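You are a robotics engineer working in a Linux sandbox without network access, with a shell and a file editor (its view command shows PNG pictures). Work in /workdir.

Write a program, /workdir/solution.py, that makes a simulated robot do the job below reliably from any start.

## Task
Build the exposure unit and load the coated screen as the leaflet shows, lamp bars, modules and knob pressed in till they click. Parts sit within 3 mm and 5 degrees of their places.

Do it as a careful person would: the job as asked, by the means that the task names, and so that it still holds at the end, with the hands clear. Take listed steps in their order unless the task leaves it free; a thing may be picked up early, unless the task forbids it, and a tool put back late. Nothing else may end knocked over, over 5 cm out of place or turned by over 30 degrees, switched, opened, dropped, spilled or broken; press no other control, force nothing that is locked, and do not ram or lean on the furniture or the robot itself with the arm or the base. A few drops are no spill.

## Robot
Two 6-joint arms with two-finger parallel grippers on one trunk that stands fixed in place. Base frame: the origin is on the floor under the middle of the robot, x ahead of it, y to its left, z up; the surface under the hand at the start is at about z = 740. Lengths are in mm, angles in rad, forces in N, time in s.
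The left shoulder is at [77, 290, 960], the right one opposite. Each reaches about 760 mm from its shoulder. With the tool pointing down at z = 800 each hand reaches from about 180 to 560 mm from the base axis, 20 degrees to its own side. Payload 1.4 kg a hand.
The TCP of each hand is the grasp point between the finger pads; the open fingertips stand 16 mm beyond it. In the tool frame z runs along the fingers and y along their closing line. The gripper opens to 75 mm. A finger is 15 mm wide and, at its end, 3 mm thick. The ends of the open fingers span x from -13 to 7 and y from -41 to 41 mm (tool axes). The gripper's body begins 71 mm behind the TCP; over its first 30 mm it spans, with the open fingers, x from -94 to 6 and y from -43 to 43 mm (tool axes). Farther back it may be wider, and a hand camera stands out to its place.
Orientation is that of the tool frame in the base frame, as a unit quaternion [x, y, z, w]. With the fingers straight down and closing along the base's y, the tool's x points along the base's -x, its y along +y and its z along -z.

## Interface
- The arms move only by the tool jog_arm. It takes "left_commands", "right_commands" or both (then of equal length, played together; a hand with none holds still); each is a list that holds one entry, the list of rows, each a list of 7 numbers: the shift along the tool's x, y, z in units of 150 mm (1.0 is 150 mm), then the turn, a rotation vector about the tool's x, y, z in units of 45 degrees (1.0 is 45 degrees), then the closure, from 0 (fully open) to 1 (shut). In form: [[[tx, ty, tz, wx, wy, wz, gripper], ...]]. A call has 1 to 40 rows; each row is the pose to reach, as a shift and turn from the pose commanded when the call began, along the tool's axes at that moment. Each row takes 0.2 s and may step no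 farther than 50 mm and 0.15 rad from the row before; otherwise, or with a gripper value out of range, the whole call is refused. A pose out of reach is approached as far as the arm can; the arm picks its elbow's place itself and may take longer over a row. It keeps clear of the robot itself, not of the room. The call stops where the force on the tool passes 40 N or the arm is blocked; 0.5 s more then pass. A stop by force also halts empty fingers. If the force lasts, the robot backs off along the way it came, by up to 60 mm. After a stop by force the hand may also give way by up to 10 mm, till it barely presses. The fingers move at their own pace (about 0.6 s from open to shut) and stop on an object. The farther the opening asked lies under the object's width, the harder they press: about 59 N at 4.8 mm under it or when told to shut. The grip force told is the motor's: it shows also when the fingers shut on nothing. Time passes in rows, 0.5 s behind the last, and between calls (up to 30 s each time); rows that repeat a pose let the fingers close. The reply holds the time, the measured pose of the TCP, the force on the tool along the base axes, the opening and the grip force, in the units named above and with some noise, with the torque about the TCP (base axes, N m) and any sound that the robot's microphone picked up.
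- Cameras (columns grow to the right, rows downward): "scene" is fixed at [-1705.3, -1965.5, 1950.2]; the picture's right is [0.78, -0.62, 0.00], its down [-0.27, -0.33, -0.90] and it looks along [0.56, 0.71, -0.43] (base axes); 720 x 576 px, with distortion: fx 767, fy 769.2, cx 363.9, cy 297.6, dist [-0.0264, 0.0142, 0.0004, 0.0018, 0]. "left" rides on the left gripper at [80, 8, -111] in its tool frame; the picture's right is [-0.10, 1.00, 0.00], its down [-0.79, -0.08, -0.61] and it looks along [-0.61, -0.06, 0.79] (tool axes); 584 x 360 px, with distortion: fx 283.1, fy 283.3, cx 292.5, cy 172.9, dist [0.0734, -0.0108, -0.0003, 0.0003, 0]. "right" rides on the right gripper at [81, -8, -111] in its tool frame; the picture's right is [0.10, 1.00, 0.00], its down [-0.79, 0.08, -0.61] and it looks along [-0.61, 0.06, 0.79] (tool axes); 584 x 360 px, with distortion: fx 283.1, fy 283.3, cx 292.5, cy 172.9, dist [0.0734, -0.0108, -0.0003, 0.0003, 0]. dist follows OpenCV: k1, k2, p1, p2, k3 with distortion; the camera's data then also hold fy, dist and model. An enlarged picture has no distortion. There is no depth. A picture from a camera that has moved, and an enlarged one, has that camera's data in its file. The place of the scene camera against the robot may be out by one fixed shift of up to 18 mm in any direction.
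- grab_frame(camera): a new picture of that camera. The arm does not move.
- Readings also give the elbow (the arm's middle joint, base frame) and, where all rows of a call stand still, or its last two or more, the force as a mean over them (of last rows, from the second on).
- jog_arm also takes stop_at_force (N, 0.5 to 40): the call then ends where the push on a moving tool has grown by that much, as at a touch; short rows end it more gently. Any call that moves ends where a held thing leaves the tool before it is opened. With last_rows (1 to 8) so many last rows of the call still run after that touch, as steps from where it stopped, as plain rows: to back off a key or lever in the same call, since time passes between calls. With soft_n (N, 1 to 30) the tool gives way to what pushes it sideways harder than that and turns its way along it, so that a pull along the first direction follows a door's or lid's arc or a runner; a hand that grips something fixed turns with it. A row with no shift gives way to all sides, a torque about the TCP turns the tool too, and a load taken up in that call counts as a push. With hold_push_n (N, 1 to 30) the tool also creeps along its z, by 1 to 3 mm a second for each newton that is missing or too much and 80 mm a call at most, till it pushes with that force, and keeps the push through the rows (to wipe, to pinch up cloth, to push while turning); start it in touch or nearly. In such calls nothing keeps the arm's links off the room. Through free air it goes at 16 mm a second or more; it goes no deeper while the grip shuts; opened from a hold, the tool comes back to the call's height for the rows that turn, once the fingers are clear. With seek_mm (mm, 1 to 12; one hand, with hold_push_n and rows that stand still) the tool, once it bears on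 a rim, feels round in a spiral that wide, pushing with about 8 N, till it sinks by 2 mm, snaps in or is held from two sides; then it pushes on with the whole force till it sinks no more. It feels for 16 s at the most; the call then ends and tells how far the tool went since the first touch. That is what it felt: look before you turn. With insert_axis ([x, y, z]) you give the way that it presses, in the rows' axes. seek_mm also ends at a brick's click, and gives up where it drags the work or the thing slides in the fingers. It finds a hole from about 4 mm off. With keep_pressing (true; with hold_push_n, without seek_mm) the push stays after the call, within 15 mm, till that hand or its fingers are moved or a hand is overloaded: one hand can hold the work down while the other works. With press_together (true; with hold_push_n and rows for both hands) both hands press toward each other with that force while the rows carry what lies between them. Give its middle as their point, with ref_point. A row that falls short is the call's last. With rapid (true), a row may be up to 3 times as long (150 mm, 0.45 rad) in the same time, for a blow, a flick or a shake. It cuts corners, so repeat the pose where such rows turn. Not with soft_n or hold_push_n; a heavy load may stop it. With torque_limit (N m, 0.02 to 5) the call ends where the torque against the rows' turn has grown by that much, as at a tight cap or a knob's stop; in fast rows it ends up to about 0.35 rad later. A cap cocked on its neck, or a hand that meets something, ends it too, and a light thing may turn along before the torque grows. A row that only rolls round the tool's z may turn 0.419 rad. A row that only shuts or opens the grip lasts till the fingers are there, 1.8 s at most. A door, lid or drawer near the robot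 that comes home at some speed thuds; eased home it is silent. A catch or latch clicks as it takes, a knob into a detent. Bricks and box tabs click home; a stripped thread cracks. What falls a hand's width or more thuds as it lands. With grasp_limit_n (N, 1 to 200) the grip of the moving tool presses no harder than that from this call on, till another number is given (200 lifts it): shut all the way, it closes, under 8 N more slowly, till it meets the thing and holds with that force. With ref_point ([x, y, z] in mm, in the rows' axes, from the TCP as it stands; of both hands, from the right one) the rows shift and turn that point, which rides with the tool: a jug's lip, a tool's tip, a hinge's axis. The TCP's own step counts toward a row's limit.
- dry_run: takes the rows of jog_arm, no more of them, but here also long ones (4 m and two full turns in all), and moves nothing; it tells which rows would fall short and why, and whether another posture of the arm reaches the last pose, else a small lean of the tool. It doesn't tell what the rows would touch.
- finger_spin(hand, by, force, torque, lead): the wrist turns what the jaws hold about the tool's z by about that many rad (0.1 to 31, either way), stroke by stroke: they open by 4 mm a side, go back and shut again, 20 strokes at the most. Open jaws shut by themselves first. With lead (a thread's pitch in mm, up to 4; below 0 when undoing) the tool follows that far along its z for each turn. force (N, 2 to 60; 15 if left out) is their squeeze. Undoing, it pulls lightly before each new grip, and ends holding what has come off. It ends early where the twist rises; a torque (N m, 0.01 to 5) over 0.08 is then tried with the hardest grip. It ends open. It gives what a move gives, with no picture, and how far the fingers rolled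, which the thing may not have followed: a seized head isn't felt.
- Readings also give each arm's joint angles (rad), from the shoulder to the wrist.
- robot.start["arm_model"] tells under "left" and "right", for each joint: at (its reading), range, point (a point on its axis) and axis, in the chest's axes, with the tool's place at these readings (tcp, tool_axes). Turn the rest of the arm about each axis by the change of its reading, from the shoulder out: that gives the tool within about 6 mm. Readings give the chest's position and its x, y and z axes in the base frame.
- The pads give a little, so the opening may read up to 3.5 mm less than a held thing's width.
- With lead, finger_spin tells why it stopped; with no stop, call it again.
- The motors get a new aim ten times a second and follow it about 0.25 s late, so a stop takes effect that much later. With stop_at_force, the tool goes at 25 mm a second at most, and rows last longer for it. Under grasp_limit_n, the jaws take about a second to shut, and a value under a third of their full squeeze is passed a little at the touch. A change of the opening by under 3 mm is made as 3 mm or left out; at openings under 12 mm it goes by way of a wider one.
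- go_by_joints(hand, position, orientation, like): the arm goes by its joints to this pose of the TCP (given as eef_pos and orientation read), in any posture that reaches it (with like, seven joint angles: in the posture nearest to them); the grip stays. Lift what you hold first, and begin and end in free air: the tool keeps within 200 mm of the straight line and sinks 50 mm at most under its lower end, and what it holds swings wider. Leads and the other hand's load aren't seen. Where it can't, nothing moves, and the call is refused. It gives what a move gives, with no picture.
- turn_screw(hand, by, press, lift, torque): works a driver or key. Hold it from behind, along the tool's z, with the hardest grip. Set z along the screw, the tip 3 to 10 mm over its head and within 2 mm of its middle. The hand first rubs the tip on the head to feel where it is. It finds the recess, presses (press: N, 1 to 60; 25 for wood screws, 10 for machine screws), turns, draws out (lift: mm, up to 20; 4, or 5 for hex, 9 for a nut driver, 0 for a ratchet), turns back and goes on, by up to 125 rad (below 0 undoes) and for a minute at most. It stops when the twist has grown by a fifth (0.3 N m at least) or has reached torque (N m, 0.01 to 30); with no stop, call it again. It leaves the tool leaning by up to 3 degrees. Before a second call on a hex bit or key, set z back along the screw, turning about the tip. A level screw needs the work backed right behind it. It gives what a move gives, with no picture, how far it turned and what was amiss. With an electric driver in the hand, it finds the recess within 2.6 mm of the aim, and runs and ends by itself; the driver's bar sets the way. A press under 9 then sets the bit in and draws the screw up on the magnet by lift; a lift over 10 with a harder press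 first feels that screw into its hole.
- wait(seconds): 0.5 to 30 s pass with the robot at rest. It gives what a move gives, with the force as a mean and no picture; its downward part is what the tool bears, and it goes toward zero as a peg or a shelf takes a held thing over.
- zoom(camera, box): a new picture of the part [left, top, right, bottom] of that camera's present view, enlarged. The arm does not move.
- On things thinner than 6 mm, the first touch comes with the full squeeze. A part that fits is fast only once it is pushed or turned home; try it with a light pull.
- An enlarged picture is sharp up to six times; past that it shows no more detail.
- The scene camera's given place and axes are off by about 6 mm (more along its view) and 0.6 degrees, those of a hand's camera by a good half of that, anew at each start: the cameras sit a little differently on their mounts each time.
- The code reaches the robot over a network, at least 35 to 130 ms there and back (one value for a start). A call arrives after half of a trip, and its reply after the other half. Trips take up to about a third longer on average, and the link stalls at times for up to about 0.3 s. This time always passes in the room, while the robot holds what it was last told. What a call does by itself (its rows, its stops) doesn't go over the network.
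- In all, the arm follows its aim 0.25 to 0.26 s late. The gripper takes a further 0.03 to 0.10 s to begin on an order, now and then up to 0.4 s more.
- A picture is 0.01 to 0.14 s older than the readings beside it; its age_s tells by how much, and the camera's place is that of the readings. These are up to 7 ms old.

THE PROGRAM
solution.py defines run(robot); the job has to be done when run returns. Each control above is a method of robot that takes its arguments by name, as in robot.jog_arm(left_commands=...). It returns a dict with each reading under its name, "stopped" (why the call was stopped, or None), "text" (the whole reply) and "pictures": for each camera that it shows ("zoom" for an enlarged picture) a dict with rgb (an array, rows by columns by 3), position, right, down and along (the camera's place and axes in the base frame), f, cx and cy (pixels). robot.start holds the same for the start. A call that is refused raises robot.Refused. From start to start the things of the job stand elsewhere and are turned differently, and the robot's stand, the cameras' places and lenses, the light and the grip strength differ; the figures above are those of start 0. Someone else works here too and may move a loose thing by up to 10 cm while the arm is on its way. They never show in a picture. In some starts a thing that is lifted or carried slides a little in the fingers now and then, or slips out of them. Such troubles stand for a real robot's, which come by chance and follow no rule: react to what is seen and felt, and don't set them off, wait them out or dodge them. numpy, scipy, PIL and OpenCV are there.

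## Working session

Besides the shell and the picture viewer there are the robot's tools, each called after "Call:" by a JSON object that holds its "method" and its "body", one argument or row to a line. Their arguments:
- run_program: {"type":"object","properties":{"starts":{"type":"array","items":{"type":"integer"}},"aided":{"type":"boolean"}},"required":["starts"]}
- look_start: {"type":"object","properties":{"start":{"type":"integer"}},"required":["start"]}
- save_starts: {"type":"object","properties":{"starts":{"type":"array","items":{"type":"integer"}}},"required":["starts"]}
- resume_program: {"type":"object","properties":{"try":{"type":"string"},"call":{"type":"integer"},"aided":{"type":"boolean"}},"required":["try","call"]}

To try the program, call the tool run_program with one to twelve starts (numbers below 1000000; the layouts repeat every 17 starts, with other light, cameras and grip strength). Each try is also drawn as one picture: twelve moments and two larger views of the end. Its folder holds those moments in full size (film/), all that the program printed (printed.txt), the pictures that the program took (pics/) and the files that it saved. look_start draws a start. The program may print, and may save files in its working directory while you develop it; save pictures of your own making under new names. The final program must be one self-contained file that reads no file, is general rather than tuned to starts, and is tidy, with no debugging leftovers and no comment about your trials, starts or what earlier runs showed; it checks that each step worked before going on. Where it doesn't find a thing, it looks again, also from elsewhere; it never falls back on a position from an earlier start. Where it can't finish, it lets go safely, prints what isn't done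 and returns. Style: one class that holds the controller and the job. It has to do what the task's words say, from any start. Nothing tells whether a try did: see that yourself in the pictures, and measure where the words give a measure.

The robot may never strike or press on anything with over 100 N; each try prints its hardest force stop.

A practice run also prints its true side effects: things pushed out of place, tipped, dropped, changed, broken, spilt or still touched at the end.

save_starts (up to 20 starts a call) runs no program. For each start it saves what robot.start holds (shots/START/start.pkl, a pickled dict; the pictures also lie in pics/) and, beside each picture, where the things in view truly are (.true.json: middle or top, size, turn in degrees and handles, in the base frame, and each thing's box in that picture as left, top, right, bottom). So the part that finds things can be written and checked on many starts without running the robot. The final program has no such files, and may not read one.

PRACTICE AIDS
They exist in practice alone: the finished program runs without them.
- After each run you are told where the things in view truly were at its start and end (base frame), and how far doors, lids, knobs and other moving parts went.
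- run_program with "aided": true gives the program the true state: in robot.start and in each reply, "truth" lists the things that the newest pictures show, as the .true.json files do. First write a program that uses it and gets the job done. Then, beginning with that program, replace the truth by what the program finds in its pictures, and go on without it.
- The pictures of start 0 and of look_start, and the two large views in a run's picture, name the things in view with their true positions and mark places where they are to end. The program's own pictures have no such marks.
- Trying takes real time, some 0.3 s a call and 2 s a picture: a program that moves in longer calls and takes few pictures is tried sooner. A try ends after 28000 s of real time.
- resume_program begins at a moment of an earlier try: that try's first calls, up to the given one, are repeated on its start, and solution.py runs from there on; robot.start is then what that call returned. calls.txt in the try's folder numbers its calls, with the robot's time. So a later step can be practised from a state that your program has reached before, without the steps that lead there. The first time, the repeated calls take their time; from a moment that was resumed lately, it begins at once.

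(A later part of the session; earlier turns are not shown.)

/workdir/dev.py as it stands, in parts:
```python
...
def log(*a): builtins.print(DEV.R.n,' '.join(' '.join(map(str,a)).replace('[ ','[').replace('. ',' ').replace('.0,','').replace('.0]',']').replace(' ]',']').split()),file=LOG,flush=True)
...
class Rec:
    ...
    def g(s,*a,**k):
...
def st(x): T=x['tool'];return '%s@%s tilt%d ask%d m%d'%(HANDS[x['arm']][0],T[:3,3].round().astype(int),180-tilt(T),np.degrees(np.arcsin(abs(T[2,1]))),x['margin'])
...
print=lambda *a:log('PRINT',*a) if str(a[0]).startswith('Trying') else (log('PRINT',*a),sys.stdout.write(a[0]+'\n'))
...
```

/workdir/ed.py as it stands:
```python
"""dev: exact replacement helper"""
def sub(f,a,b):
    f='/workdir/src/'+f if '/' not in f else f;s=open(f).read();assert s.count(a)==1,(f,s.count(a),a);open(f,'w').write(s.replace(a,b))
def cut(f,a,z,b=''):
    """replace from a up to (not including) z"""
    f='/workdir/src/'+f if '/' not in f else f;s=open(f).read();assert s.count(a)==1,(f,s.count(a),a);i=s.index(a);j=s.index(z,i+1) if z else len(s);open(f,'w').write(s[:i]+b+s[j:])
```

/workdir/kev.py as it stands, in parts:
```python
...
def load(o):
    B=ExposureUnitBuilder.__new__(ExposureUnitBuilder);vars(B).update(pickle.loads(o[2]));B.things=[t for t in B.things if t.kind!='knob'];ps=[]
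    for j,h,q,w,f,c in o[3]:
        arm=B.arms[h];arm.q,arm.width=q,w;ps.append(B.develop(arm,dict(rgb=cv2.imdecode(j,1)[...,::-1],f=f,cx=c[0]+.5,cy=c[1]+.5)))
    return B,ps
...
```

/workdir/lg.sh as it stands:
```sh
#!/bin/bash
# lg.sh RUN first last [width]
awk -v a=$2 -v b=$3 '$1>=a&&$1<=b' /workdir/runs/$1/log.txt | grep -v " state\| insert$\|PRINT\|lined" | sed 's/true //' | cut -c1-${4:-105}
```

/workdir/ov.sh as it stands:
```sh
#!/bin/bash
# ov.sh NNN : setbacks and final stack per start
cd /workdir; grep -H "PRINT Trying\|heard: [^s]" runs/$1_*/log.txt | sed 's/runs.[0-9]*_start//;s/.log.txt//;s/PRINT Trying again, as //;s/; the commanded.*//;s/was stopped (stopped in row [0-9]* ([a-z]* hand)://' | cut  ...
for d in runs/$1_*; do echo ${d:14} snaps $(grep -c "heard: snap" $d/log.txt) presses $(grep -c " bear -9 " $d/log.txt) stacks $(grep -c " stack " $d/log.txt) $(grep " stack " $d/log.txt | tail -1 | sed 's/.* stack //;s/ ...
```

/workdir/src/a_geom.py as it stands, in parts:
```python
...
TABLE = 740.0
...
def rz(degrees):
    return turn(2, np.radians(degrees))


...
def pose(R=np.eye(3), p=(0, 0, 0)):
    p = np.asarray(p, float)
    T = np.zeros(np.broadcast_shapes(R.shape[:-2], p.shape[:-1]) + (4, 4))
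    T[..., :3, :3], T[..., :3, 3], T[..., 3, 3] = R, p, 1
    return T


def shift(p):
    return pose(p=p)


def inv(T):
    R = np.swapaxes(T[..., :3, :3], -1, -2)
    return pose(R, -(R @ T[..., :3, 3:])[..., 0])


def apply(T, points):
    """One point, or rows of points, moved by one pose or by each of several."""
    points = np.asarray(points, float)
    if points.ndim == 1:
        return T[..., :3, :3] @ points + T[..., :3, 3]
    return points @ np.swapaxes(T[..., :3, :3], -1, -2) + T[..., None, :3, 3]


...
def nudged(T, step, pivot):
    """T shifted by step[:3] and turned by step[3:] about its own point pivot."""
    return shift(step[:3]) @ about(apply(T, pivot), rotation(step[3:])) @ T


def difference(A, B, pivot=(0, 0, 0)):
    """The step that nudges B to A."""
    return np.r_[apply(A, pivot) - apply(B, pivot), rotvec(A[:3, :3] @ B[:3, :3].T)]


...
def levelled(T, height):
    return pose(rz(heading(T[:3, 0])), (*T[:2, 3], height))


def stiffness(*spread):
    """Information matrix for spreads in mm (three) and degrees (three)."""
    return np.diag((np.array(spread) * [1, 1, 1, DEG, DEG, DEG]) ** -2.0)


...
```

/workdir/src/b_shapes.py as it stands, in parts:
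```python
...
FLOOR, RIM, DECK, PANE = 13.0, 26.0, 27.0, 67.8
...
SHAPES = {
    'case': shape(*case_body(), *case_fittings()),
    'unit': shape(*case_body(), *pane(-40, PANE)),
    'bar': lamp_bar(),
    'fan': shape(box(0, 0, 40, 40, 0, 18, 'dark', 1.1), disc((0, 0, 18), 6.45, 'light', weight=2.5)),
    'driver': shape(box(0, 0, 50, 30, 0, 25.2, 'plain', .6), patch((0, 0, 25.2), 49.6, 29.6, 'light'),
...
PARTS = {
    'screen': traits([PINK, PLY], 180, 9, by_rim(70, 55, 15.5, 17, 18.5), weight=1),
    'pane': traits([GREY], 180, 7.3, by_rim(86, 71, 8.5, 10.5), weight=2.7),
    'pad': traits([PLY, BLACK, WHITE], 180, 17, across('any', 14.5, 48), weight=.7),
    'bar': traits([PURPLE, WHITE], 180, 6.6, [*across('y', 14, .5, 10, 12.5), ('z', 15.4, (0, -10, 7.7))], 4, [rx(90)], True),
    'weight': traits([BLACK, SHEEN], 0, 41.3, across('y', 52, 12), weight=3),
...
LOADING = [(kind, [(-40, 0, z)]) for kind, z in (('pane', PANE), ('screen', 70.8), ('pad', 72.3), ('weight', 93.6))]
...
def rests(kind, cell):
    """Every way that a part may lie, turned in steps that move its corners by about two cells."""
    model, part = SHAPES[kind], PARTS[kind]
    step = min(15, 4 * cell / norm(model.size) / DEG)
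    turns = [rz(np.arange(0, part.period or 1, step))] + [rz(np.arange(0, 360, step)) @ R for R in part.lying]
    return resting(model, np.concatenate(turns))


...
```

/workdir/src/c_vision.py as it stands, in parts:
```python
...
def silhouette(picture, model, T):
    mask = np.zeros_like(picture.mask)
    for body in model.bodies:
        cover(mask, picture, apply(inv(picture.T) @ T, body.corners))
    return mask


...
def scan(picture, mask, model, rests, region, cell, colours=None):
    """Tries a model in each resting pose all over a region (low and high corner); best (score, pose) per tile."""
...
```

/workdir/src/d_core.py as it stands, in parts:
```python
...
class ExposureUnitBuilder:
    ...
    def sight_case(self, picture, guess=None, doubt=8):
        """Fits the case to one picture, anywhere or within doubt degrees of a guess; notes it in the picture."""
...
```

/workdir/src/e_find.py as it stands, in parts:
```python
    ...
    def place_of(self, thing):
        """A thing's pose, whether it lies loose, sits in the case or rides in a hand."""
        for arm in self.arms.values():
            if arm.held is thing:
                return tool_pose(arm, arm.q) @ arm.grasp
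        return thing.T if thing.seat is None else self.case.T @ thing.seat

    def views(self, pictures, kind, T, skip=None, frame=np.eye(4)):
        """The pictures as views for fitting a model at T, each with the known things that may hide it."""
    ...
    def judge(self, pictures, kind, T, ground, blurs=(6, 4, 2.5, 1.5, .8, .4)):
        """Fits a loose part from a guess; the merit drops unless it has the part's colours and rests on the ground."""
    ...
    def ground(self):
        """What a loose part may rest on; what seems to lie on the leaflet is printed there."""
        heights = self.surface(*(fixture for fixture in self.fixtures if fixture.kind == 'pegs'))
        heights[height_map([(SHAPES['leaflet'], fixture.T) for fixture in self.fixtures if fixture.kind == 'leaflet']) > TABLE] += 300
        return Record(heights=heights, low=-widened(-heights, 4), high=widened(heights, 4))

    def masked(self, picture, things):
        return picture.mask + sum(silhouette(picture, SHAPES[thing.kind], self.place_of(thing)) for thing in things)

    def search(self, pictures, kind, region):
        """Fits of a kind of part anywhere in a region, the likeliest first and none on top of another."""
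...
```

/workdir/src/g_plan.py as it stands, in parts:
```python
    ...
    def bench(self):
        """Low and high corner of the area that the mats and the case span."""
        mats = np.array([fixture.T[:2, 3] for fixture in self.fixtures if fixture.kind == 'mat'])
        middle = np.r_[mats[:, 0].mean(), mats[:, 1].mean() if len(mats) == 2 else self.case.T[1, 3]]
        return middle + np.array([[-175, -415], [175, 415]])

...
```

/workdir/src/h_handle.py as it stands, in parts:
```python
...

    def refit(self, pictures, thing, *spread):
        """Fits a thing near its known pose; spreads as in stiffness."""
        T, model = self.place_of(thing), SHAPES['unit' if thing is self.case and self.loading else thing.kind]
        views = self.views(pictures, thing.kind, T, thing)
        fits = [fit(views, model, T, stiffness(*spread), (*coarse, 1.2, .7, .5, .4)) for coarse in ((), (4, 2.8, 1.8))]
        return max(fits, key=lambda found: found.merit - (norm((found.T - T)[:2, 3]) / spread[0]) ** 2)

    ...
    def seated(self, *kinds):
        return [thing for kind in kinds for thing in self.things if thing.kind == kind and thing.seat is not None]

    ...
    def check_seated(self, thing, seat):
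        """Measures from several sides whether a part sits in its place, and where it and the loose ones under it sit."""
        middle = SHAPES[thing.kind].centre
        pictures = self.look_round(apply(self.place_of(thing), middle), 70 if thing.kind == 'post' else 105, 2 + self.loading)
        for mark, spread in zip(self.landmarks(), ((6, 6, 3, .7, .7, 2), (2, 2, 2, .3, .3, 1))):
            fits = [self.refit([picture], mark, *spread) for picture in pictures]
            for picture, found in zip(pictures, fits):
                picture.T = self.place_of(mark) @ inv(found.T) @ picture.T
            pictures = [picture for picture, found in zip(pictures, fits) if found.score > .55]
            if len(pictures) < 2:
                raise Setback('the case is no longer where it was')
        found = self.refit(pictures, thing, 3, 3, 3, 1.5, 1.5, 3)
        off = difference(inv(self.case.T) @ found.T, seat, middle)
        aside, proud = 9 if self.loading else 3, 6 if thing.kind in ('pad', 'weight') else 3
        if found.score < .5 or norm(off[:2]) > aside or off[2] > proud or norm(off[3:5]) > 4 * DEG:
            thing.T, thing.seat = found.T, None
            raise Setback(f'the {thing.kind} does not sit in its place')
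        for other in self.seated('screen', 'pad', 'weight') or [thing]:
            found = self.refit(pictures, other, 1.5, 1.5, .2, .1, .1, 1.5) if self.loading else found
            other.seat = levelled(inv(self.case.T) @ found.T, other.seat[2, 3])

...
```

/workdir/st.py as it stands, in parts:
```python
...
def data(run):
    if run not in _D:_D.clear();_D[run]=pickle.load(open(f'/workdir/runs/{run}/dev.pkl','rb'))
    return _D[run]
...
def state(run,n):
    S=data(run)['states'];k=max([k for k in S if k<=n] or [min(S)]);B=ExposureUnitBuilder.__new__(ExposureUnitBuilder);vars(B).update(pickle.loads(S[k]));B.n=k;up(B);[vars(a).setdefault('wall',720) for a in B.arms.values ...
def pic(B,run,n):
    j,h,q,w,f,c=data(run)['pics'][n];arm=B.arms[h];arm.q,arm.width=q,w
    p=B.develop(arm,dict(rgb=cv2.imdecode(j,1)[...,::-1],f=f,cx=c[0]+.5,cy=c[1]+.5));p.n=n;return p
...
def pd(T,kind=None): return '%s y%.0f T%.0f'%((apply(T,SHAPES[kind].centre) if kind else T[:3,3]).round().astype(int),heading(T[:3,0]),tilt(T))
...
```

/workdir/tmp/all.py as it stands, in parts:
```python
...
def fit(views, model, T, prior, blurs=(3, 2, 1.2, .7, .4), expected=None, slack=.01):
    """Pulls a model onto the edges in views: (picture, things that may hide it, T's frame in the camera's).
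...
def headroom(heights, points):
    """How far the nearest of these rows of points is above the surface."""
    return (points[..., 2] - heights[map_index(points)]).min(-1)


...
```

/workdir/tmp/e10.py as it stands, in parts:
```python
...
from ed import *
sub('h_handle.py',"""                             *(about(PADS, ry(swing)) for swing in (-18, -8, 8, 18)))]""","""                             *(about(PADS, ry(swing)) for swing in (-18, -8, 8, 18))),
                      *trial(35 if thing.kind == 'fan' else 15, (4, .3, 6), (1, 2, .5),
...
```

```bash
cd /workdir; ./ov.sh 045 | cut -c1-130
```

```text
212:405 the driver is no longer where it was.
212:841 the right arm  the held thing left the tool
218:516 there is no way to take the fan.
218:527 there is no way to take the fan.
218:977 the left arm  the held thing left the tool
220:673 a driver is not to be found.
220:772 the fingers did not get the switch.
220:1027 the left arm  the held thing left the tool
225:679 the left arm  the held thing left the tool
227:489 the bar is no longer where it was.
229:806 the pad is no longer where it was.
231:335 the bar is no longer where it was.
235:527 there is no way to take the fan.
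235:537 there is no way to take the fan.
235:684 the switch is no longer where it was.
235:1229 the screen does not sit in its place.
237:734 the fingers did not get the switch.
237:756 the fingers did not get the switch.
237:778 the fingers did not get the switch.
237:800 the fingers did not get the switch.
212 snaps 8 presses 9 stacks 3 [-1.1 -0.8] [-1 0.3] [0.3 -0.2] [-0 0.3] [-0.9 -0 0] [-1 0.3] 0.99
218 snaps 8 presses 9 stacks 3 [0.4 0.5] [1 1.4] [0.7 0.5] [1 1.4] [0.2 1.3 0] [1 1.4] 0.98
220 snaps 8 presses 9 stacks 4 [0.5 0.4] [0.9 -0.3] [-0.5 0.1] [-0.1 -0.2] [-1.3 0.4 0] [-1.1 -0.1] 0.98
221 snaps 8 presses 9 stacks 3 [1 0.7] [1 0.3] [0.6 0.8] [-0 0.3] [0.1 1.2 0] [-0 1.3] 0.99
225 snaps 8 presses 9 stacks 3 [0.4 0.5] [0 0.] [-0.6 -0.2] [-1 -1.] [-1.1 -0.2 0] [-1 0.] 0.96
226 snaps 8 presses 9 stacks 3 [0.2 -0.5] [-1 -1.] [0 0.5] [-1 0.] [-0.3 1.1 0] [-1 1.] 0.98
227 snaps 8 presses 8 stacks 4 [0.9 1.1] [1 1.] [0.3 -0.3] [1 0.] [-0.1 0.5 0] [0 0.] 0.98
229 snaps 8 presses 10 stacks 3 [-0.7 1.2] [0 1.4] [1.4 0.6] [2 0.3] [0.7 0.9 0] [1 1.4] 0.98
230 snaps 8 presses 9 stacks 3 [0.7 -0.7] [1 1.] [0.3 0.5] [1 3.] [0.1 0.5 0] [1 3.] 0.96
231 snaps 8 presses 8 stacks 3 [1.2 -0.1] [1 0.] [-1 -0.4] [0 0.] [-0.8 0.1 0] [0 0.] 0.97
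235 snaps 8 presses 10 stacks 5 [0.8 1] [1 2.] [0.6 0.9] [0 1.] [-0.5 -0.2 0] [0 0.] 0.95
237 snaps 8 presses 9 stacks 3 [-1.1 0.1] [-2 1.7] [0 -0.2] [-0.1 0.5] [-0.9 -0 0] [-1.1 0.6] 0.96
```

```bash
cd /workdir; python3 - <<'P'
from ed import *
sub('h_handle.py','''            fits = [self.refit([picture], mark, *spread) for picture in pictures]
''','''            if mark is not self.case and REMEASURE:
                mark.seat = levelled(inv(self.case.T) @ self.refit(pictures, mark, *REMEASURE).T, mark.seat[2, 3])
            fits = [self.refit([picture], mark, *spread) for picture in pictures]
''')
P
cat > t4.py <<'P'
import st
from st import *
import re,glob,copy,sys
OPT=[None,(3,3,3,1.5,1.5,3),(1.5,1.5,.2,.1,.1,1.5),(1.5,1.5,1,.3,.3,1.5)]
res=[]
for d in sorted(glob.glob('runs/04[235]_*'))[int(sys.argv[1])::2]:
    run=d[5:];L=[l for l in open(d+'/log.txt') if ' stack ' in l and 'weight' in l]
    if not L: continue
    n=int(L[-1].split()[0]);tr={k:np.array(b.split(),float) for k,a,b in re.findall(r'(\w+) \[([^\]]*)\] true \[([^\]]*)\]',L[-1])}
    row=[]
    for o in OPT:
        st.REMEASURE=o
        B=state(run,n);B.loading=True;w=[t for t in B.things if t.kind=='weight'][0];w.seat=seat=shift(LOADING[3][1][0])
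        ns=sorted({s[2] for s in data(run)['shots'] if s[0]==n})[:3]
        ps=[pic(B,run,k) for k in ns];B.look_round=lambda *a:ps
        try:
            T=B.sight_case(ps[0],B.case.T,8)
            if T is not None:B.case.T=levelled(T,TABLE)
            B.check_seated(w,seat)
        except Setback as e: row.append(np.full(6,np.nan));continue
        row.append(np.concatenate([tr[t.kind]-(t.seat-seat)[:2,3] for t in B.seated('screen','pad','weight')]))
    res.append(row);print(run[9:],*[r.reshape(3,2).mean(0).round(1) for r in row],flush=True)
np.save(f'/tmp/r{sys.argv[1]}.npy',res)
P
(python3 t4.py 0 > /tmp/o0 2>&1 & python3 t4.py 1 > /tmp/o1 2>&1; wait); cat /tmp/o0 /tmp/o1; python3 -c "
import numpy as np
r=np.concatenate([np.load('/tmp/r0.npy'),np.load('/tmp/r1.npy')]);print(np.sqrt(np.nanmean(r**2,0)).round(2))"
```

```text
151 [0.9 0.5] [ 1.9 -0.1] [ 1.9 -0.1] [ 1.9 -0.1]
154 [-0.3 -0.7] [-1.1 -0.2] [-1.  -0.2] [-1.1 -0.2]
156 [1.4 0.2] [1.2 1.2] [1.2 1.2] [1.2 1.2]
158 [-0.6 -1.6] [-1.3 -0.2] [-1.4 -0.2] [-1.3 -0.2]
161 [0.5 1. ] [1.8 1.4] [1.8 1.4] [1.8 1.4]
164 [-0.  1.] [0.9 1.5] [0.9 1.5] [0.9 1.5]
200 [ 0.5 -1.3] [ 1.4 -0.3] [ 1.3 -0.3] [ 1.4 -0.3]
202 [-0.3  0.4] [ 0.1 -0.4] [ 0.1 -0.3] [ 0.1 -0.4]
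204 [ 0.2 -0. ] [0.6 0.5] [0.6 0.5] [0.6 0.5]
206 [-0.5 -0.8] [-1.2 -1.1] [-1.3 -1.1] [-1.2 -1.1]
208 [-0.7 -0.2] [-1.   0.6] [-1.   0.7] [-1.   0.6]
211 [-0.6 -1.1] [-0.9 -1.3] [-1.1 -1.4] [-1.  -1.4]
212 [-0.1  0.7] [ 0.1 -0.9] [ 0.1 -0.7] [ 0.1 -0.9]
220 [ 0.3 -0.6] [1.3 0.5] [1.3 0.5] [1.4 0.5]
225 [-0.1 -0.4] [-0.7  0. ] [-0.3  0.2] [-0.3  0.2]
227 [ 0.3 -0.1] [1. 1.] [1. 1.] [1. 1.]
230 [0.6 2.3] [0.7 2.1] [0.7 2.1] [0.7 2.1]
235 [0.1 0.4] [-0.7  0.2] [-0.6  0.1] [-0.6  0.1]
153 [-0.6  0.3] [-1.5  0.9] [-1.4  1. ] [-1.4  1. ]
155 [-0.3  0.1] [-1.3  0.3] [-1.3  0.3] [-1.3  0.3]
157 [-0.1 -0.5] [-1.1 -0.5] [-1.1 -0.3] [-1.1 -0.5]
159 [-0.   0.1] [ 0.1 -0. ] [ 0.1 -0. ] [ 0.1 -0. ]
162 [0.1 2.2] [0.9 1.1] [0.8 1.1] [0.9 1.1]
201 [0.7 0.6] [1.6 1.3] [1.6 1.3] [1.6 1.3]
205 [-0.1  0.4] [0.6 1.3] [0.6 1.4] [0.6 1.3]
207 [-1.5 -1.8] [-0.1 -0.8] [-0.2 -0.8] [-0.2 -0.8]
209 [-0.5 -1.4] [-1.2 -1.1] [-1.2 -1.1] [-1.2 -1.1]
216 [ 0.1 -0.2] [ 0.4 -1.4] [ 0.4 -1.4] [ 0.4 -1.4]
218 [0.6 0.7] [-0.5  1.2] [-0.5  1.1] [-0.5  1.2]
221 [-0.3 -0.2] [-0.3  0.3] [-0.2  0.3] [-0.3  0.3]
226 [-1.  -0.4] [-1.8 -1.1] [-1.8 -1.1] [-1.8 -1.1]
229 [0.6 1. ] [1.  1.3] [1.  1.4] [1.  1.3]
231 [0.6 0.1] [1.2 0.7] [1.1 0.7] [1.1 0.7]
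237 [-0.4  1. ] [-0.1  0.6] [-0.1  0.7] [-0.1  0.6]
[[0.64 0.96 0.65 1.09 0.64 0.93]
 [1.09 0.96 1.13 1.09 1.06 0.96]
 [1.08 0.97 1.12 1.08 1.05 1.01]
 [1.09 0.96 1.13 1.1  1.06 1.  ]]
```

```bash
cd /workdir; grep -n "'unit'" src/*.py | cut -c1-200; python3 - <<'P'
from ed import *
sub('h_handle.py','''            fits = [self.refit([picture], mark, *spread) for picture in pictures]
''','''            was, self.loading = self.loading, self.loading and not REMEASURE
            fits = [self.refit([picture], mark, *spread) for picture in pictures]
            self.loading = was
''')
sub('./t4.py',",(1.5,1.5,1,.3,.3,1.5)]","]")
P
(python3 t4.py 0 > /tmp/o0 2>&1 & python3 t4.py 1 > /tmp/o1 2>&1; wait); cat /tmp/o0 /tmp/o1 | grep "^230\|^162\|^207\|^158\|^156\|^209\|^200\|^211"; python3 -c "
import numpy as np
r=np.concatenate([np.load('/tmp/r0.npy'),np.load('/tmp/r1.npy')]);print(np.sqrt(np.nanmean(r**2,0)).round(2));print(np.sqrt(np.nanmean(r[:,:2].mean(1)**2,0)).round(2))"; grep -h "check pane" runs/045_start230/log.txt
```

```text
src/b_shapes.py:167:    'unit': shape(*case_body(), *pane(-40, PANE)),
src/d_core.py:107:            found = fit([(picture, hiders, inv(picture.T))], SHAPES['unit' if self.loading else 'case'], T, prior,
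src/h_handle.py:5:        T, model = self.place_of(thing), SHAPES['unit' if thing is self.case and self.loading else thing.kind]
156 [1.4 0.2] [ 0.9 -0.5] [ 0.8 -0.6]
158 [-0.6 -1.6] [ 0.2 -1. ] [ 0.2 -1. ]
200 [ 0.5 -1.3] [-0.6 -0. ] [-0.1  1.1]
211 [-0.6 -1.1] [-0.6 -0.8] [-0.7 -0.8]
230 [0.6 2.3] [-0.   1.6] [-0.8  1.5]
162 [0.1 2.2] [-0.   0.2] [0.2 0.1]
207 [-1.5 -1.8] [ 0.3 -0.1] [0.3 0. ]
209 [-0.5 -1.4] [ 0.7 -0.1] [-0.9 -1.5]
[[0.64 0.96 0.65 1.09 0.64 0.93]
 [0.85 0.67 0.79 0.78 0.8  0.87]
 [0.84 0.81 0.79 0.83 0.83 0.92]]
[0.63 0.69 0.56 0.8  0.57 0.73]
1017 check pane [0.2 -0.3 0] true [1 0.] 0.98
```

```bash
cd /workdir; python3 - <<'P'
from ed import *
cut('h_handle.py',"            if mark is not self.case and REMEASURE:","            for picture, found in zip(pictures, fits):",'''            if mark is not self.case:
                # The pane has play on the posts and may have been nudged.
                seen = inv(self.case.T) @ self.refit(pictures, mark, 3, 3, 3, 1.5, 1.5, 3).T
                mark.seat = levelled(nudged(mark.seat, difference(seen, mark.seat) / 2, (0, 0, 0)), PANE)
            fits = [self.refit([picture], mark, *spread, bare=True) for picture in pictures]
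''')
sub('h_handle.py','''    def refit(self, pictures, thing, *spread):
        """Fits a thing near its known pose; spreads as in stiffness."""
        T, model = self.place_of(thing), SHAPES['unit' if thing is self.case and self.loading else thing.kind]''','''    def refit(self, pictures, thing, *spread, bare=False):
        """Fits a thing near its known pose, the case with its pane unless bare; spreads as in stiffness."""
        T, model = self.place_of(thing), SHAPES['unit' if thing is self.case and self.loading and not bare else thing.kind]''')
cut('./t4.py',"OPT=[","\nres=","OPT=[0]")
P
(python3 t4.py 0 > /tmp/o0 2>&1 & python3 t4.py 1 > /tmp/o1 2>&1; wait); cat /tmp/o0 /tmp/o1 | tr '\n' ' '; python3 -c "
import numpy as np
r=np.concatenate([np.load('/tmp/r0.npy'),np.load('/tmp/r1.npy')]);print(np.sqrt(np.mean(r**2,0)).round(2))"; ./lg.sh 045_start237 720 830 140 | grep "plan\|shut\|inspect"; ./lg.sh 045_start235 490 560 140 | grep "plan\|shut\|inspect"; grep "inspect driver" runs/045_start220/log.txt | cut -c1-120
```

```text
151 [1.2 0.9] 154 [-0.  -0.1] 156 [ 1.1 -0.4] 158 [ 0.3 -1.4] 161 [0.9 0.8] 164 [0.2 0.4] 200 [ 0.1 -0.8] 202 [-0.6  0.2] 204 [-0.2 -0.4] 206 [ 0.3 -0.1] 208 [-0.3  0. ] 211 [-0.5 -0.9] 212 [0.1 0.3] 220 [-0.1 -0.9] 225 [-0.  -0.9] 227 [ 0.2 -0.4] 230 [0.2 1.9] 235 [0.5 0.2] 153 [-0.8  0.6] 155 [-0.1 -0.1] 157 [1.1 0. ] 159 [-1.6 -0.7] 162 [0.  1.1] 201 [ 0.6 -0. ] 205 [0.1 0.4] 207 [-0.7 -0.6] 209 [ 0.2 -0.8] 216 [ 0.1 -0.4] 218 [ 0.5 -0. ] 221 [-0.2 -0.1] 226 [-0.4 -0.2] 229 [ 0.5 -0.3] 231 [-0.2  0. ] 237 [-0.7  0.2] [[0.65 0.67 0.6  0.78 0.63 0.73]]
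727 plan switch 17.2 r@[583 -446 760] tilt40 ask1 m18 -> r@[530 -371 772] tilt40 ask0 m8 STAGE
734 shut w 28.5 want 24.0 at [583.3 -443.1 758.6] truth [580 -440 752] y168 T90
747 inspect switch 0.98 [588.2 -440.1 752.8] y-11.9 T90.0 [581 -440 752] y168 T90
747 plan switch 17.4 r@[585 -444 760] tilt40 ask1 m18 -> r@[479 -279 769] tilt40 ask0 m8 STAGE
756 shut w 28.3 want 24.0 at [589 -444.4 762.9] truth [585 -444 752] y164 T90
769 inspect switch 0.98 [594.7 -443.6 753.2] y-13.8 T90.0 [587 -444 752] y166 T90
769 plan switch 17.5 r@[591 -448 760] tilt40 ask1 m18 -> r@[526 -234 769] tilt40 ask0 m8 STAGE
778 shut w 28.5 want 24.0 at [595.2 -448.4 763.7] truth [591 -448 752] y162 T90
791 inspect switch 0.96 [599 -446.8 753] y-17.2 T90.0 [591 -448 752] y162 T90
791 plan switch 17.9 r@[594 -453 761] tilt33 ask4 m18 -> r@[393 -352 772] tilt48 ask0 m8 STAGE
800 shut w 27.5 want 24.0 at [594.7 -454 762] truth [593 -451 753] y155 T88
813 inspect switch 0.96 [599.9 -449.9 753.2] y-24.4 T90.0 [592 -451 752] y155 T90
813 plan switch 17.7 r@[594 -457 760] tilt40 ask12 m18 -> r@[373 -239 772] tilt40 ask0 m8 STAGE
822 shut w 23.4 want 24.0 at [599.6 -458.2 767.3] truth [600 -455 755] y145 T90
503 plan weight 6.3 r@[621 -368 770] tilt29 ask0 m16 -> r@[375 -274 769] tilt30 ask0 m16 STAGE
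511 shut w 50.6 want 52.0 at [621.5 -366 770.1] truth [619 -369 760] y-91 T0
527 inspect weight 0.97 [374.4 -267.9 761.2] y-19.8 T0.0 [372 -271 760] y-79 T0
537 inspect fan 0.94 [692.7 -370.5 756.3] y65.4 T10.2 [689 -377 755] y-115 T14
547 inspect fan 0.88 [692.4 -369.8 757.1] y65.9 T10.5 [689 -377 755] y-115 T14
547 plan fan 39.6 r@[689 -366 773] tilt44 ask6 m18 -> r@[429 -222 773] tilt52 ask0 m16 STAGE
553 shut w 39.8 want 40.0 at [688.8 -366.4 771.6] truth [695 -381 757] y-129 T16
127 inspect driver 0.00 [722.6 -233.7 810.8] y14.2 T25.6 true [561 -345 764] y44 T0
133 inspect driver 0.30 [565.3 -85.5 791.5] y2.8 T8.8 true [561 -345 764] y44 T0
139 inspect driver 0.46 [465.8 -62 782] y89.9 T80.1 true [561 -345 764] y44 T0
145 inspect driver 0.00 [476 -77.1 776.1] y11.4 T23.7 true [561 -345 764] y44 T0
151 inspect driver 0.37 [588.6 -46.3 786.7] y131.0 T158.8 true [561 -345 764] y44 T0
215 inspect driver 0.50 [715 -236.3 818.9] y93.9 T32.7 true [561 -345 764] y44 T0
221 inspect driver 0.42 [594.4 -39.1 776.1] y-170.4 T155.0 true [561 -345 764] y44 T0
227 inspect driver 0.39 [697.7 -0.9 800.4] y66.2 T84.9 true [561 -345 764] y44 T0
235 inspect driver 0.18 [446.6 148 790.9] y84.7 T105.8 true [561 -345 764] y44 T0
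242 inspect driver 0.41 [465.4 -25.1 771.8] y93.3 T18.4 true [561 -345 764] y44 T0
286 inspect driver 0.00 [720.2 -206 813.5] y-6.7 T8.8 true [561 -345 764] y44 T0
294 inspect driver 0.50 [687.9 4.7 816.5] y173.8 T156.9 true [561 -345 764] y44 T0
301 inspect driver 0.56 [461.4 -31.3 773.8] y95.0 T62.6 true [561 -345 764] y44 T0
307 inspect driver 0.46 [692.5 -5.5 813.8] y163.6 T20.6 true [561 -345 764] y44 T0
314 inspect driver 0.00 [457.4 115.2 756.9] y84.0 T41.9 true [561 -345 764] y44 T0
585 inspect driver 0.43 [697 -94.7 825.7] y51.2 T41.5 true [561 -345 764] y44 T0
591 inspect driver 0.00 [702.5 -11.6 807] y143.5 T13.8 true [561 -345 764] y44 T0
600 inspect driver 0.44 [702.8 -11.5 810.8] y94.9 T6.2 true [561 -345 764] y44 T0
646 inspect driver 0.46 [704.1 -145 813.7] y0.1 T70.4 true [561 -345 764] y44 T0
652 inspect driver 0.48 [716.2 -222.4 843] y95.2 T72.8 true [561 -345 764] y44 T0
659 inspect driver 0.53 [699.8 19.3 795.3] y93.7 T60.8 true [561 -345 764] y44 T0
666 inspect driver 0.45 [323.3 -81.3 781.9] y94.9 T174.6 true [561 -345 764] y44 T0
673 inspect driver 0.32 [313 132.8 773] y55.5 T162.1 true [561 -345 764] y44 T0
701 inspect driver 0.93 [567.6 -342.6 764.3] y44.0 T0.1 true [561 -345 764] y44 T0
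```

```bash
cd /workdir; cat > t5.py <<'P'
from st import *
run='045_start220'
B=state(run,560)
for t in B.things+B.fixtures:
    if t.kind not in('bar','post'):print(t.kind,pd(B.place_of(t),t.kind))
T=pose(rz(44),(567.6,-342.6,751.7));ims=[]
for n in sorted(data(run)['pics']):
    if n>705 or 320<n<540: continue
    p=pic(B,run,n);s=silhouette(p,SHAPES['driver'],T)>p.mask
    if s.sum()<200: continue
    f=B.judge([p],'driver',T,B.ground())
    got=[x for x in scan(p,B.masked(p,B.things),SHAPES['driver'],rests('driver',2),B.bench()+[[-70,-70],[110,70]],2,PARTS['driver'].colours)]
    rank=[(i,round(float(sc),2)) for i,(sc,X_) in enumerate(got) if norm(X_[:2,3]-T[:2,3])<25]
    print(n,p.arm.name,s.sum(),'%.2f col %.2f'%(f.score,getattr(f,'colour',-1)),rank,[round(float(g[0]),2) for g in got[:4]],p.arm.mat_colour)
    ims.append(cv2.resize(p.rgb[...,::-1],(438,270)))
cv2.imwrite('m.png',np.hstack(ims[:3]))
P
python3 t5.py 2>&1 | cut -c1-150; sed -n '/^def coloured/,/^def [a-bd-rt-z]/p' src/c_vision.py
```

```text
screen [400 398 759] y166 T0
pane [617 404 755] y169 T0
pad [ 610 -234  781] y91 T0
weight [ 455 -384  761] y13 T0
switch [ 585 -438  753] y-10 T90
knob [ 345 -366  759] y-44 T0
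fan [421 -87 776] y-85 T0
mat [505 326 744] y-1 T0
mat [ 494 -292  744] y1 T0
leaflet [794 -54 875] y5 T0
pegs [413 233 755] y-1 T0
17 right 634 0.92 col 0.66 [(12, 0.49), (19, 0.42)] [0.65, 0.62, 0.62, 0.6] [138.92 136.37 118.31]
19 right 1099 0.79 col 0.71 [(1, 0.6), (18, 0.43), (21, 0.42)] [0.61, 0.6, 0.59, 0.57] [138.92 136.37 118.31]
25 right 2026 0.90 col 0.66 [(1, 0.69), (20, 0.48), (25, 0.46), (28, 0.44)] [0.71, 0.69, 0.68, 0.64] [138.92 136.37 118.31]
27 right 1641 0.89 col 0.62 [(0, 0.7), (2, 0.66), (5, 0.62), (6, 0.59)] [0.7, 0.67, 0.66, 0.65] [138.92 136.37 118.31]
31 left 1785 0.89 col 0.60 [(2, 0.67), (6, 0.51)] [0.71, 0.69, 0.67, 0.58] [119.68 124.53 110.76]
33 left 716 0.84 col 0.60 [] [0.77, 0.71, 0.68, 0.58] [119.68 124.53 110.76]
75 right 7933 0.00 col -1.00 [(0, 0.78), (9, 0.56), (12, 0.48), (13, 0.47)] [0.78, 0.73, 0.68, 0.67] [138.92 136.37 118.31]
77 right 7185 0.77 col 0.55 [(2, 0.66), (6, 0.49), (10, 0.43)] [0.72, 0.72, 0.66, 0.63] [138.92 136.37 118.31]
79 right 4134 0.87 col 0.64 [(1, 0.72), (4, 0.56)] [0.74, 0.72, 0.69, 0.6] [138.92 136.37 118.31]
81 right 1074 0.42 col 0.12 [] [0.57, 0.54, 0.54, 0.5] [138.92 136.37 118.31]
83 right 5080 0.67 col 0.51 [(0, 0.59), (1, 0.46), (8, 0.41)] [0.59, 0.46, 0.45, 0.45] [138.92 136.37 118.31]
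85 right 5167 0.00 col -1.00 [(0, 0.76), (1, 0.65), (2, 0.58), (4, 0.54)] [0.76, 0.65, 0.58, 0.57] [138.92 136.37 118.31]
87 right 5579 0.86 col 0.84 [(0, 0.74), (1, 0.73), (2, 0.64), (3, 0.63)] [0.74, 0.73, 0.64, 0.63] [138.92 136.37 118.31]
89 right 4935 0.00 col -1.00 [(6, 0.51)] [0.69, 0.6, 0.58, 0.57] [138.92 136.37 118.31]
91 right 3239 0.78 col 0.61 [(3, 0.56), (17, 0.44), (19, 0.43)] [0.62, 0.57, 0.56, 0.56] [138.92 136.37 118.31]
93 right 3030 0.57 col 0.48 [(5, 0.46), (6, 0.46)] [0.59, 0.53, 0.52, 0.52] [138.92 136.37 118.31]
95 right 1338 0.74 col 0.44 [(5, 0.44), (7, 0.42)] [0.52, 0.48, 0.48, 0.47] [138.92 136.37 118.31]
97 right 10736 0.79 col 0.65 [(0, 0.72), (1, 0.58), (2, 0.49), (8, 0.47)] [0.72, 0.58, 0.49, 0.48] [138.92 136.37 118.31]
99 right 3108 0.82 col 0.49 [(1, 0.62), (9, 0.51), (10, 0.49), (19, 0.44)] [0.68, 0.62, 0.59, 0.57] [138.92 136.37 118.31]
101 right 676 0.32 col 0.01 [] [0.59, 0.53, 0.51, 0.47] [138.92 136.37 118.31]
105 right 7553 0.84 col 0.59 [(0, 0.63), (1, 0.59), (2, 0.55)] [0.63, 0.59, 0.55, 0.42] [138.92 136.37 118.31]
107 right 7264 0.94 col 0.88 [(0, 0.91), (1, 0.7), (2, 0.61), (5, 0.42)] [0.91, 0.7, 0.61, 0.45] [138.92 136.37 118.31]
109 right 2976 0.58 col 0.32 [(0, 0.45), (1, 0.4)] [0.45, 0.4] [138.92 136.37 118.31]
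115 right 12658 0.98 col 1.00 [(0, 0.53)] [0.53, 0.46, 0.4] [138.92 136.37 118.31]
119 right 22455 0.00 col -1.00 [(0, 0.53), (1, 0.43)] [0.53, 0.43] [138.92 136.37 118.31]
123 right 6769 0.00 col -1.00 [(2, 0.62), (3, 0.58), (4, 0.43)] [0.71, 0.66, 0.62, 0.58] [138.92 136.37 118.31]
195 right 6913 0.00 col -1.00 [(0, 0.83), (1, 0.82), (2, 0.6), (3, 0.58)] [0.83, 0.82, 0.6, 0.58] [138.92 136.37 118.31]
244 right 3801 0.00 col -1.00 [(1, 0.48)] [0.52, 0.48, 0.46, 0.42] [138.92 136.37 118.31]
246 right 12025 0.86 col 0.71 [(0, 0.58)] [0.58, 0.47, 0.44, 0.4] [138.92 136.37 118.31]
248 right 11820 0.63 col 0.98 [(0, 0.57), (1, 0.45)] [0.57, 0.45, 0.44, 0.42] [138.92 136.37 118.31]
252 right 3183 0.72 col 0.54 [] [0.51, 0.5, 0.49, 0.44] [138.92 136.37 118.31]
254 right 1304 0.51 col 0.23 [] [0.75, 0.65, 0.6, 0.58] [138.92 136.37 118.31]
562 right 3647 0.00 col -1.00 [(0, 0.77), (1, 0.57), (2, 0.5)] [0.77, 0.57, 0.5, 0.45] [138.92 136.37 118.31]
564 right 3944 0.00 col -1.00 [(0, 0.82), (4, 0.57)] [0.82, 0.66, 0.65, 0.6] [138.92 136.37 118.31]
606 right 7247 0.00 col -1.00 [(0, 0.7), (1, 0.62), (2, 0.55), (3, 0.55)] [0.7, 0.62, 0.55, 0.55] [138.92 136.37 118.31]
614 right 6038 0.90 col 0.93 [(4, 0.54), (5, 0.46)] [0.75, 0.73, 0.68, 0.62] [138.92 136.37 118.31]
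678 right 283 0.64 col 0.32 [] [0.7, 0.68, 0.66, 0.58] [138.92 136.37 118.31]
680 right 7557 0.83 col 0.78 [(0, 0.81), (1, 0.75), (4, 0.63), (6, 0.6)] [0.81, 0.75, 0.72, 0.7] [138.92 136.37 118.31]
682 right 516 0.93 col 0.73 [] [0.67, 0.6, 0.54, 0.53] [138.92 136.37 118.31]
697 right 18380 0.87 col 0.79 [(0, 0.98), (1, 0.87), (2, 0.68), (3, 0.42)] [0.98, 0.87, 0.68, 0.42] [138.92 136.37 118.31]
699 right 22827 0.90 col 0.65 [(0, 0.63), (1, 0.5), (2, 0.47), (3, 0.41)] [0.63, 0.5, 0.47, 0.41] [138.92 136.37 118.31]
701 right 20287 0.84 col 0.57 [(0, 0.7), (2, 0.55)] [0.7, 0.58, 0.55, 0.43] [138.92 136.37 118.31]
704 right 30174 0.87 col 0.70 [(0, 0.9), (1, 0.77), (2, 0.74), (3, 0.51)] [0.9, 0.77, 0.74, 0.51] [138.92 136.37 118.31]
def coloured(image, reference, colours):
    """Where an image has one of these colours."""
    red, green, blue = np.moveaxis(np.log(image / reference + .06), -1, 0)
    values = np.stack([(red + green + blue) / 3, red - green, blue - green], axis=-1)[..., None, :]
    low, high = np.moveaxis(colours, -1, 0)
    return ((values > low) & (values < high)).all(-1).any(-1)


def silhouette(picture, model, T):
    mask = np.zeros_like(picture.mask)
    for body in model.bodies:
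        cover(mask, picture, apply(inv(picture.T) @ T, body.corners))
    return mask


def top_view(picture, mask, corner, size, cell, height):
```

View /workdir/m.png

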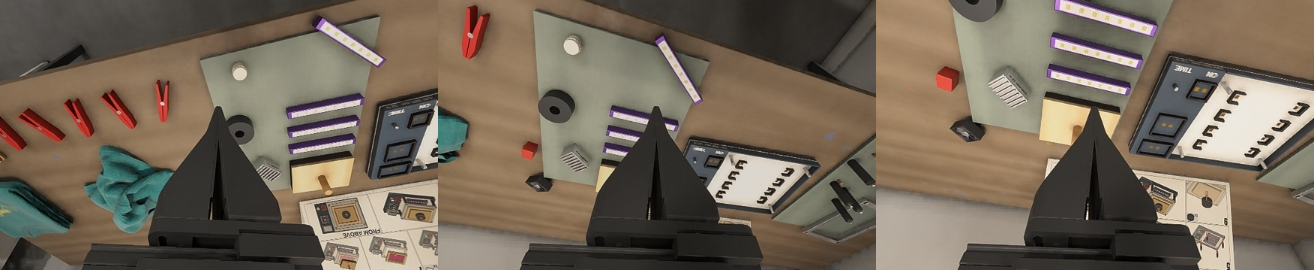

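```bash
cd /workdir; cat > t5.py <<'P'
from st import *
import time
run='045_start220'
B=state(run,560);model=SHAPES['driver'];g=B.ground()
T=pose(rz(44),(567.6,-342.6,751.7))
for n in(75,119,195,562,564):
    p=pic(B,run,n);f=fit(B.views([p],'driver',T),model,T,stiffness(10,10,3,8,8,15),(6,4,2.5,1.5,.8,.4),slack=1.2)
    pl_=apply(f.T,model.edges['point']);print(n,len(f.matches),'%.2f'%f.score,pd(f.T,'driver'),headroom(g.low,pl_).round(1),headroom(g.high,pl_).round(1),p.T[:3,3].round())
B=state(run,0);B.things=[t for t in B.things if t.kind!='driver'];g=B.ground();print('leaflet',[pd(f.T) for f in B.fixtures if f.kind=='leaflet'])
region=B.bench()+[[-70,-70],[110,70]]
for lo,hi in((0,30),(152,210)):
    ps=[pic(B,run,n) for n in sorted(data(run)['pics']) if lo<n<hi];gs=[]
    for p in ps:
        for sc,X_ in scan(p,B.masked(p,B.things),model,rests('driver',2),region,2,PARTS['driver'].colours)[:4]:
            ray=p.T[:3,3]-apply(X_,model.centre);r=shift(np.arange(-6,100,3)[:,None]*ray/ray[2])@X_
            ok=headroom(g.heights,apply(r,model.edges['point']))>-4;gs.append((round(float(sc),2),int(ok.any()),*apply(r[ok.argmax()],model.centre).round().astype(int).tolist()))
    print(len(ps),sorted(gs)[::-1][:26])
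    t=time.time();print([('%.2f'%f.score,pd(f.T,'driver')) for f in B.search(ps,'driver',region)],time.time()-t)
    f=B.judge(ps,'driver',T,g);print('true',f.score,pd(f.T,'driver'))
P
python3 t5.py 2>&1 | cut -c1-800
```

```text
75 1 0.68 [ 571 -347  759] y36 T10 -8.8 -8.8 [ 382. -287. 1050.]
119 1 0.64 [ 577 -343  761] y54 T12 -8.8 -8.8 [ 439. -277.  915.]
195 1 0.90 [ 569 -344  763] y36 T17 -7.9 -8.0 [ 389. -377. 1030.]
562 1 0.94 [ 574 -344  755] y46 T14 -14.3 -14.3 [ 444. -313. 1097.]
564 1 0.98 [ 570 -343  758] y45 T9 -9.2 -9.2 [ 488. -343. 1102.]
leaflet ['[723 -60 740] y5 T0']
12 [(0.77, 1, 467, -85, 785), (0.76, 1, 459, -87, 785), (0.75, 1, 590, -45, 788), (0.72, 1, 573, -97, 785), (0.71, 1, 596, -100, 785), (0.71, 1, 556, -56, 785), (0.7, 1, 576, -342, 761), (0.7, 1, 455, -51, 782), (0.69, 1, 573, -102, 785), (0.69, 1, 570, -346, 761), (0.69, 1, 460, -59, 785), (0.68, 1, 474, -102, 785), (0.67, 1, 712, -244, 809), (0.67, 1, 456, -52, 779), (0.67, 1, 439, 120, 779), (0.66, 1, 582, -336, 761), (0.66, 1, 440, 85, 779), (0.65, 1, 710, -240, 812), (0.65, 1, 462, -55, 785), (0.65, 1, 450, -47, 779), (0.65, 1, 441, 145, 782), (0.64, 1, 695, -70, 809), (0.64, 1, 572, 135, 779), (0.64, 1, 556, -106, 785), (0.64, 1, 546, -102, 785), (0.64, 1, 465, -94, 785)]
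[('0.65', '[458 -62 783] y91 T12'), ('0.65', '[464 -85 783] y7 T3'), ('0.68', '[597 -97 781] y97 T10'), ('0.55', '[445 123 777] y95 T11'), ('0.67', '[570 -96 782] y172 T12'), ('0.57', '[586 -45 787] y177 T6'), ('0.48', '[449  88 775] y93 T15'), ('0.54', '[560 -52 783] y174 T17')] 9.998134136199951
true 0.7911604868432502 [ 568 -347  763] y33 T17
26 [(0.83, 1, 576, -340, 761), (0.83, 1, 482, -81, 785), (0.82, 1, 582, -336, 761), (0.75, 1, 709, -223, 836), (0.71, 1, 708, -217, 824), (0.71, 1, 707, -77, 812), (0.69, 1, 714, -168, 857), (0.68, 1, 689, -4, 821), (0.67, 1, 688, 21, 830), (0.67, 1, 446, 4, 779), (0.66, 1, 684, 37, 815), (0.65, 1, 591, -128, 785), (0.65, 1, 469, -97, 785), (0.65, 1, 436, 145, 779), (0.62, 1, 451, 137, 773), (0.61, 1, 489, -72, 788), (0.6, 1, 584, -336, 761), (0.6, 1, 458, -89, 785), (0.59, 1, 577, -39, 779), (0.59, 1, 572, -76, 785), (0.59, 1, 436, 139, 779), (0.58, 1, 584, -338, 761), (0.57, 1, 589, 142, 779), (0.56, 1, 458, -41, 788), (0.54, 1, 552, -115, 785), (0.54, 1, 544, -47, 785)]
[('0.69', '[ 707 -218  823] y3 T18'), ('0.56', '[691  -9 818] y135 T14'), ('0.42', '[452  -7 775] y91 T2')] 9.98374056816101
true 0 [ 569 -344  763] y36 T17
```

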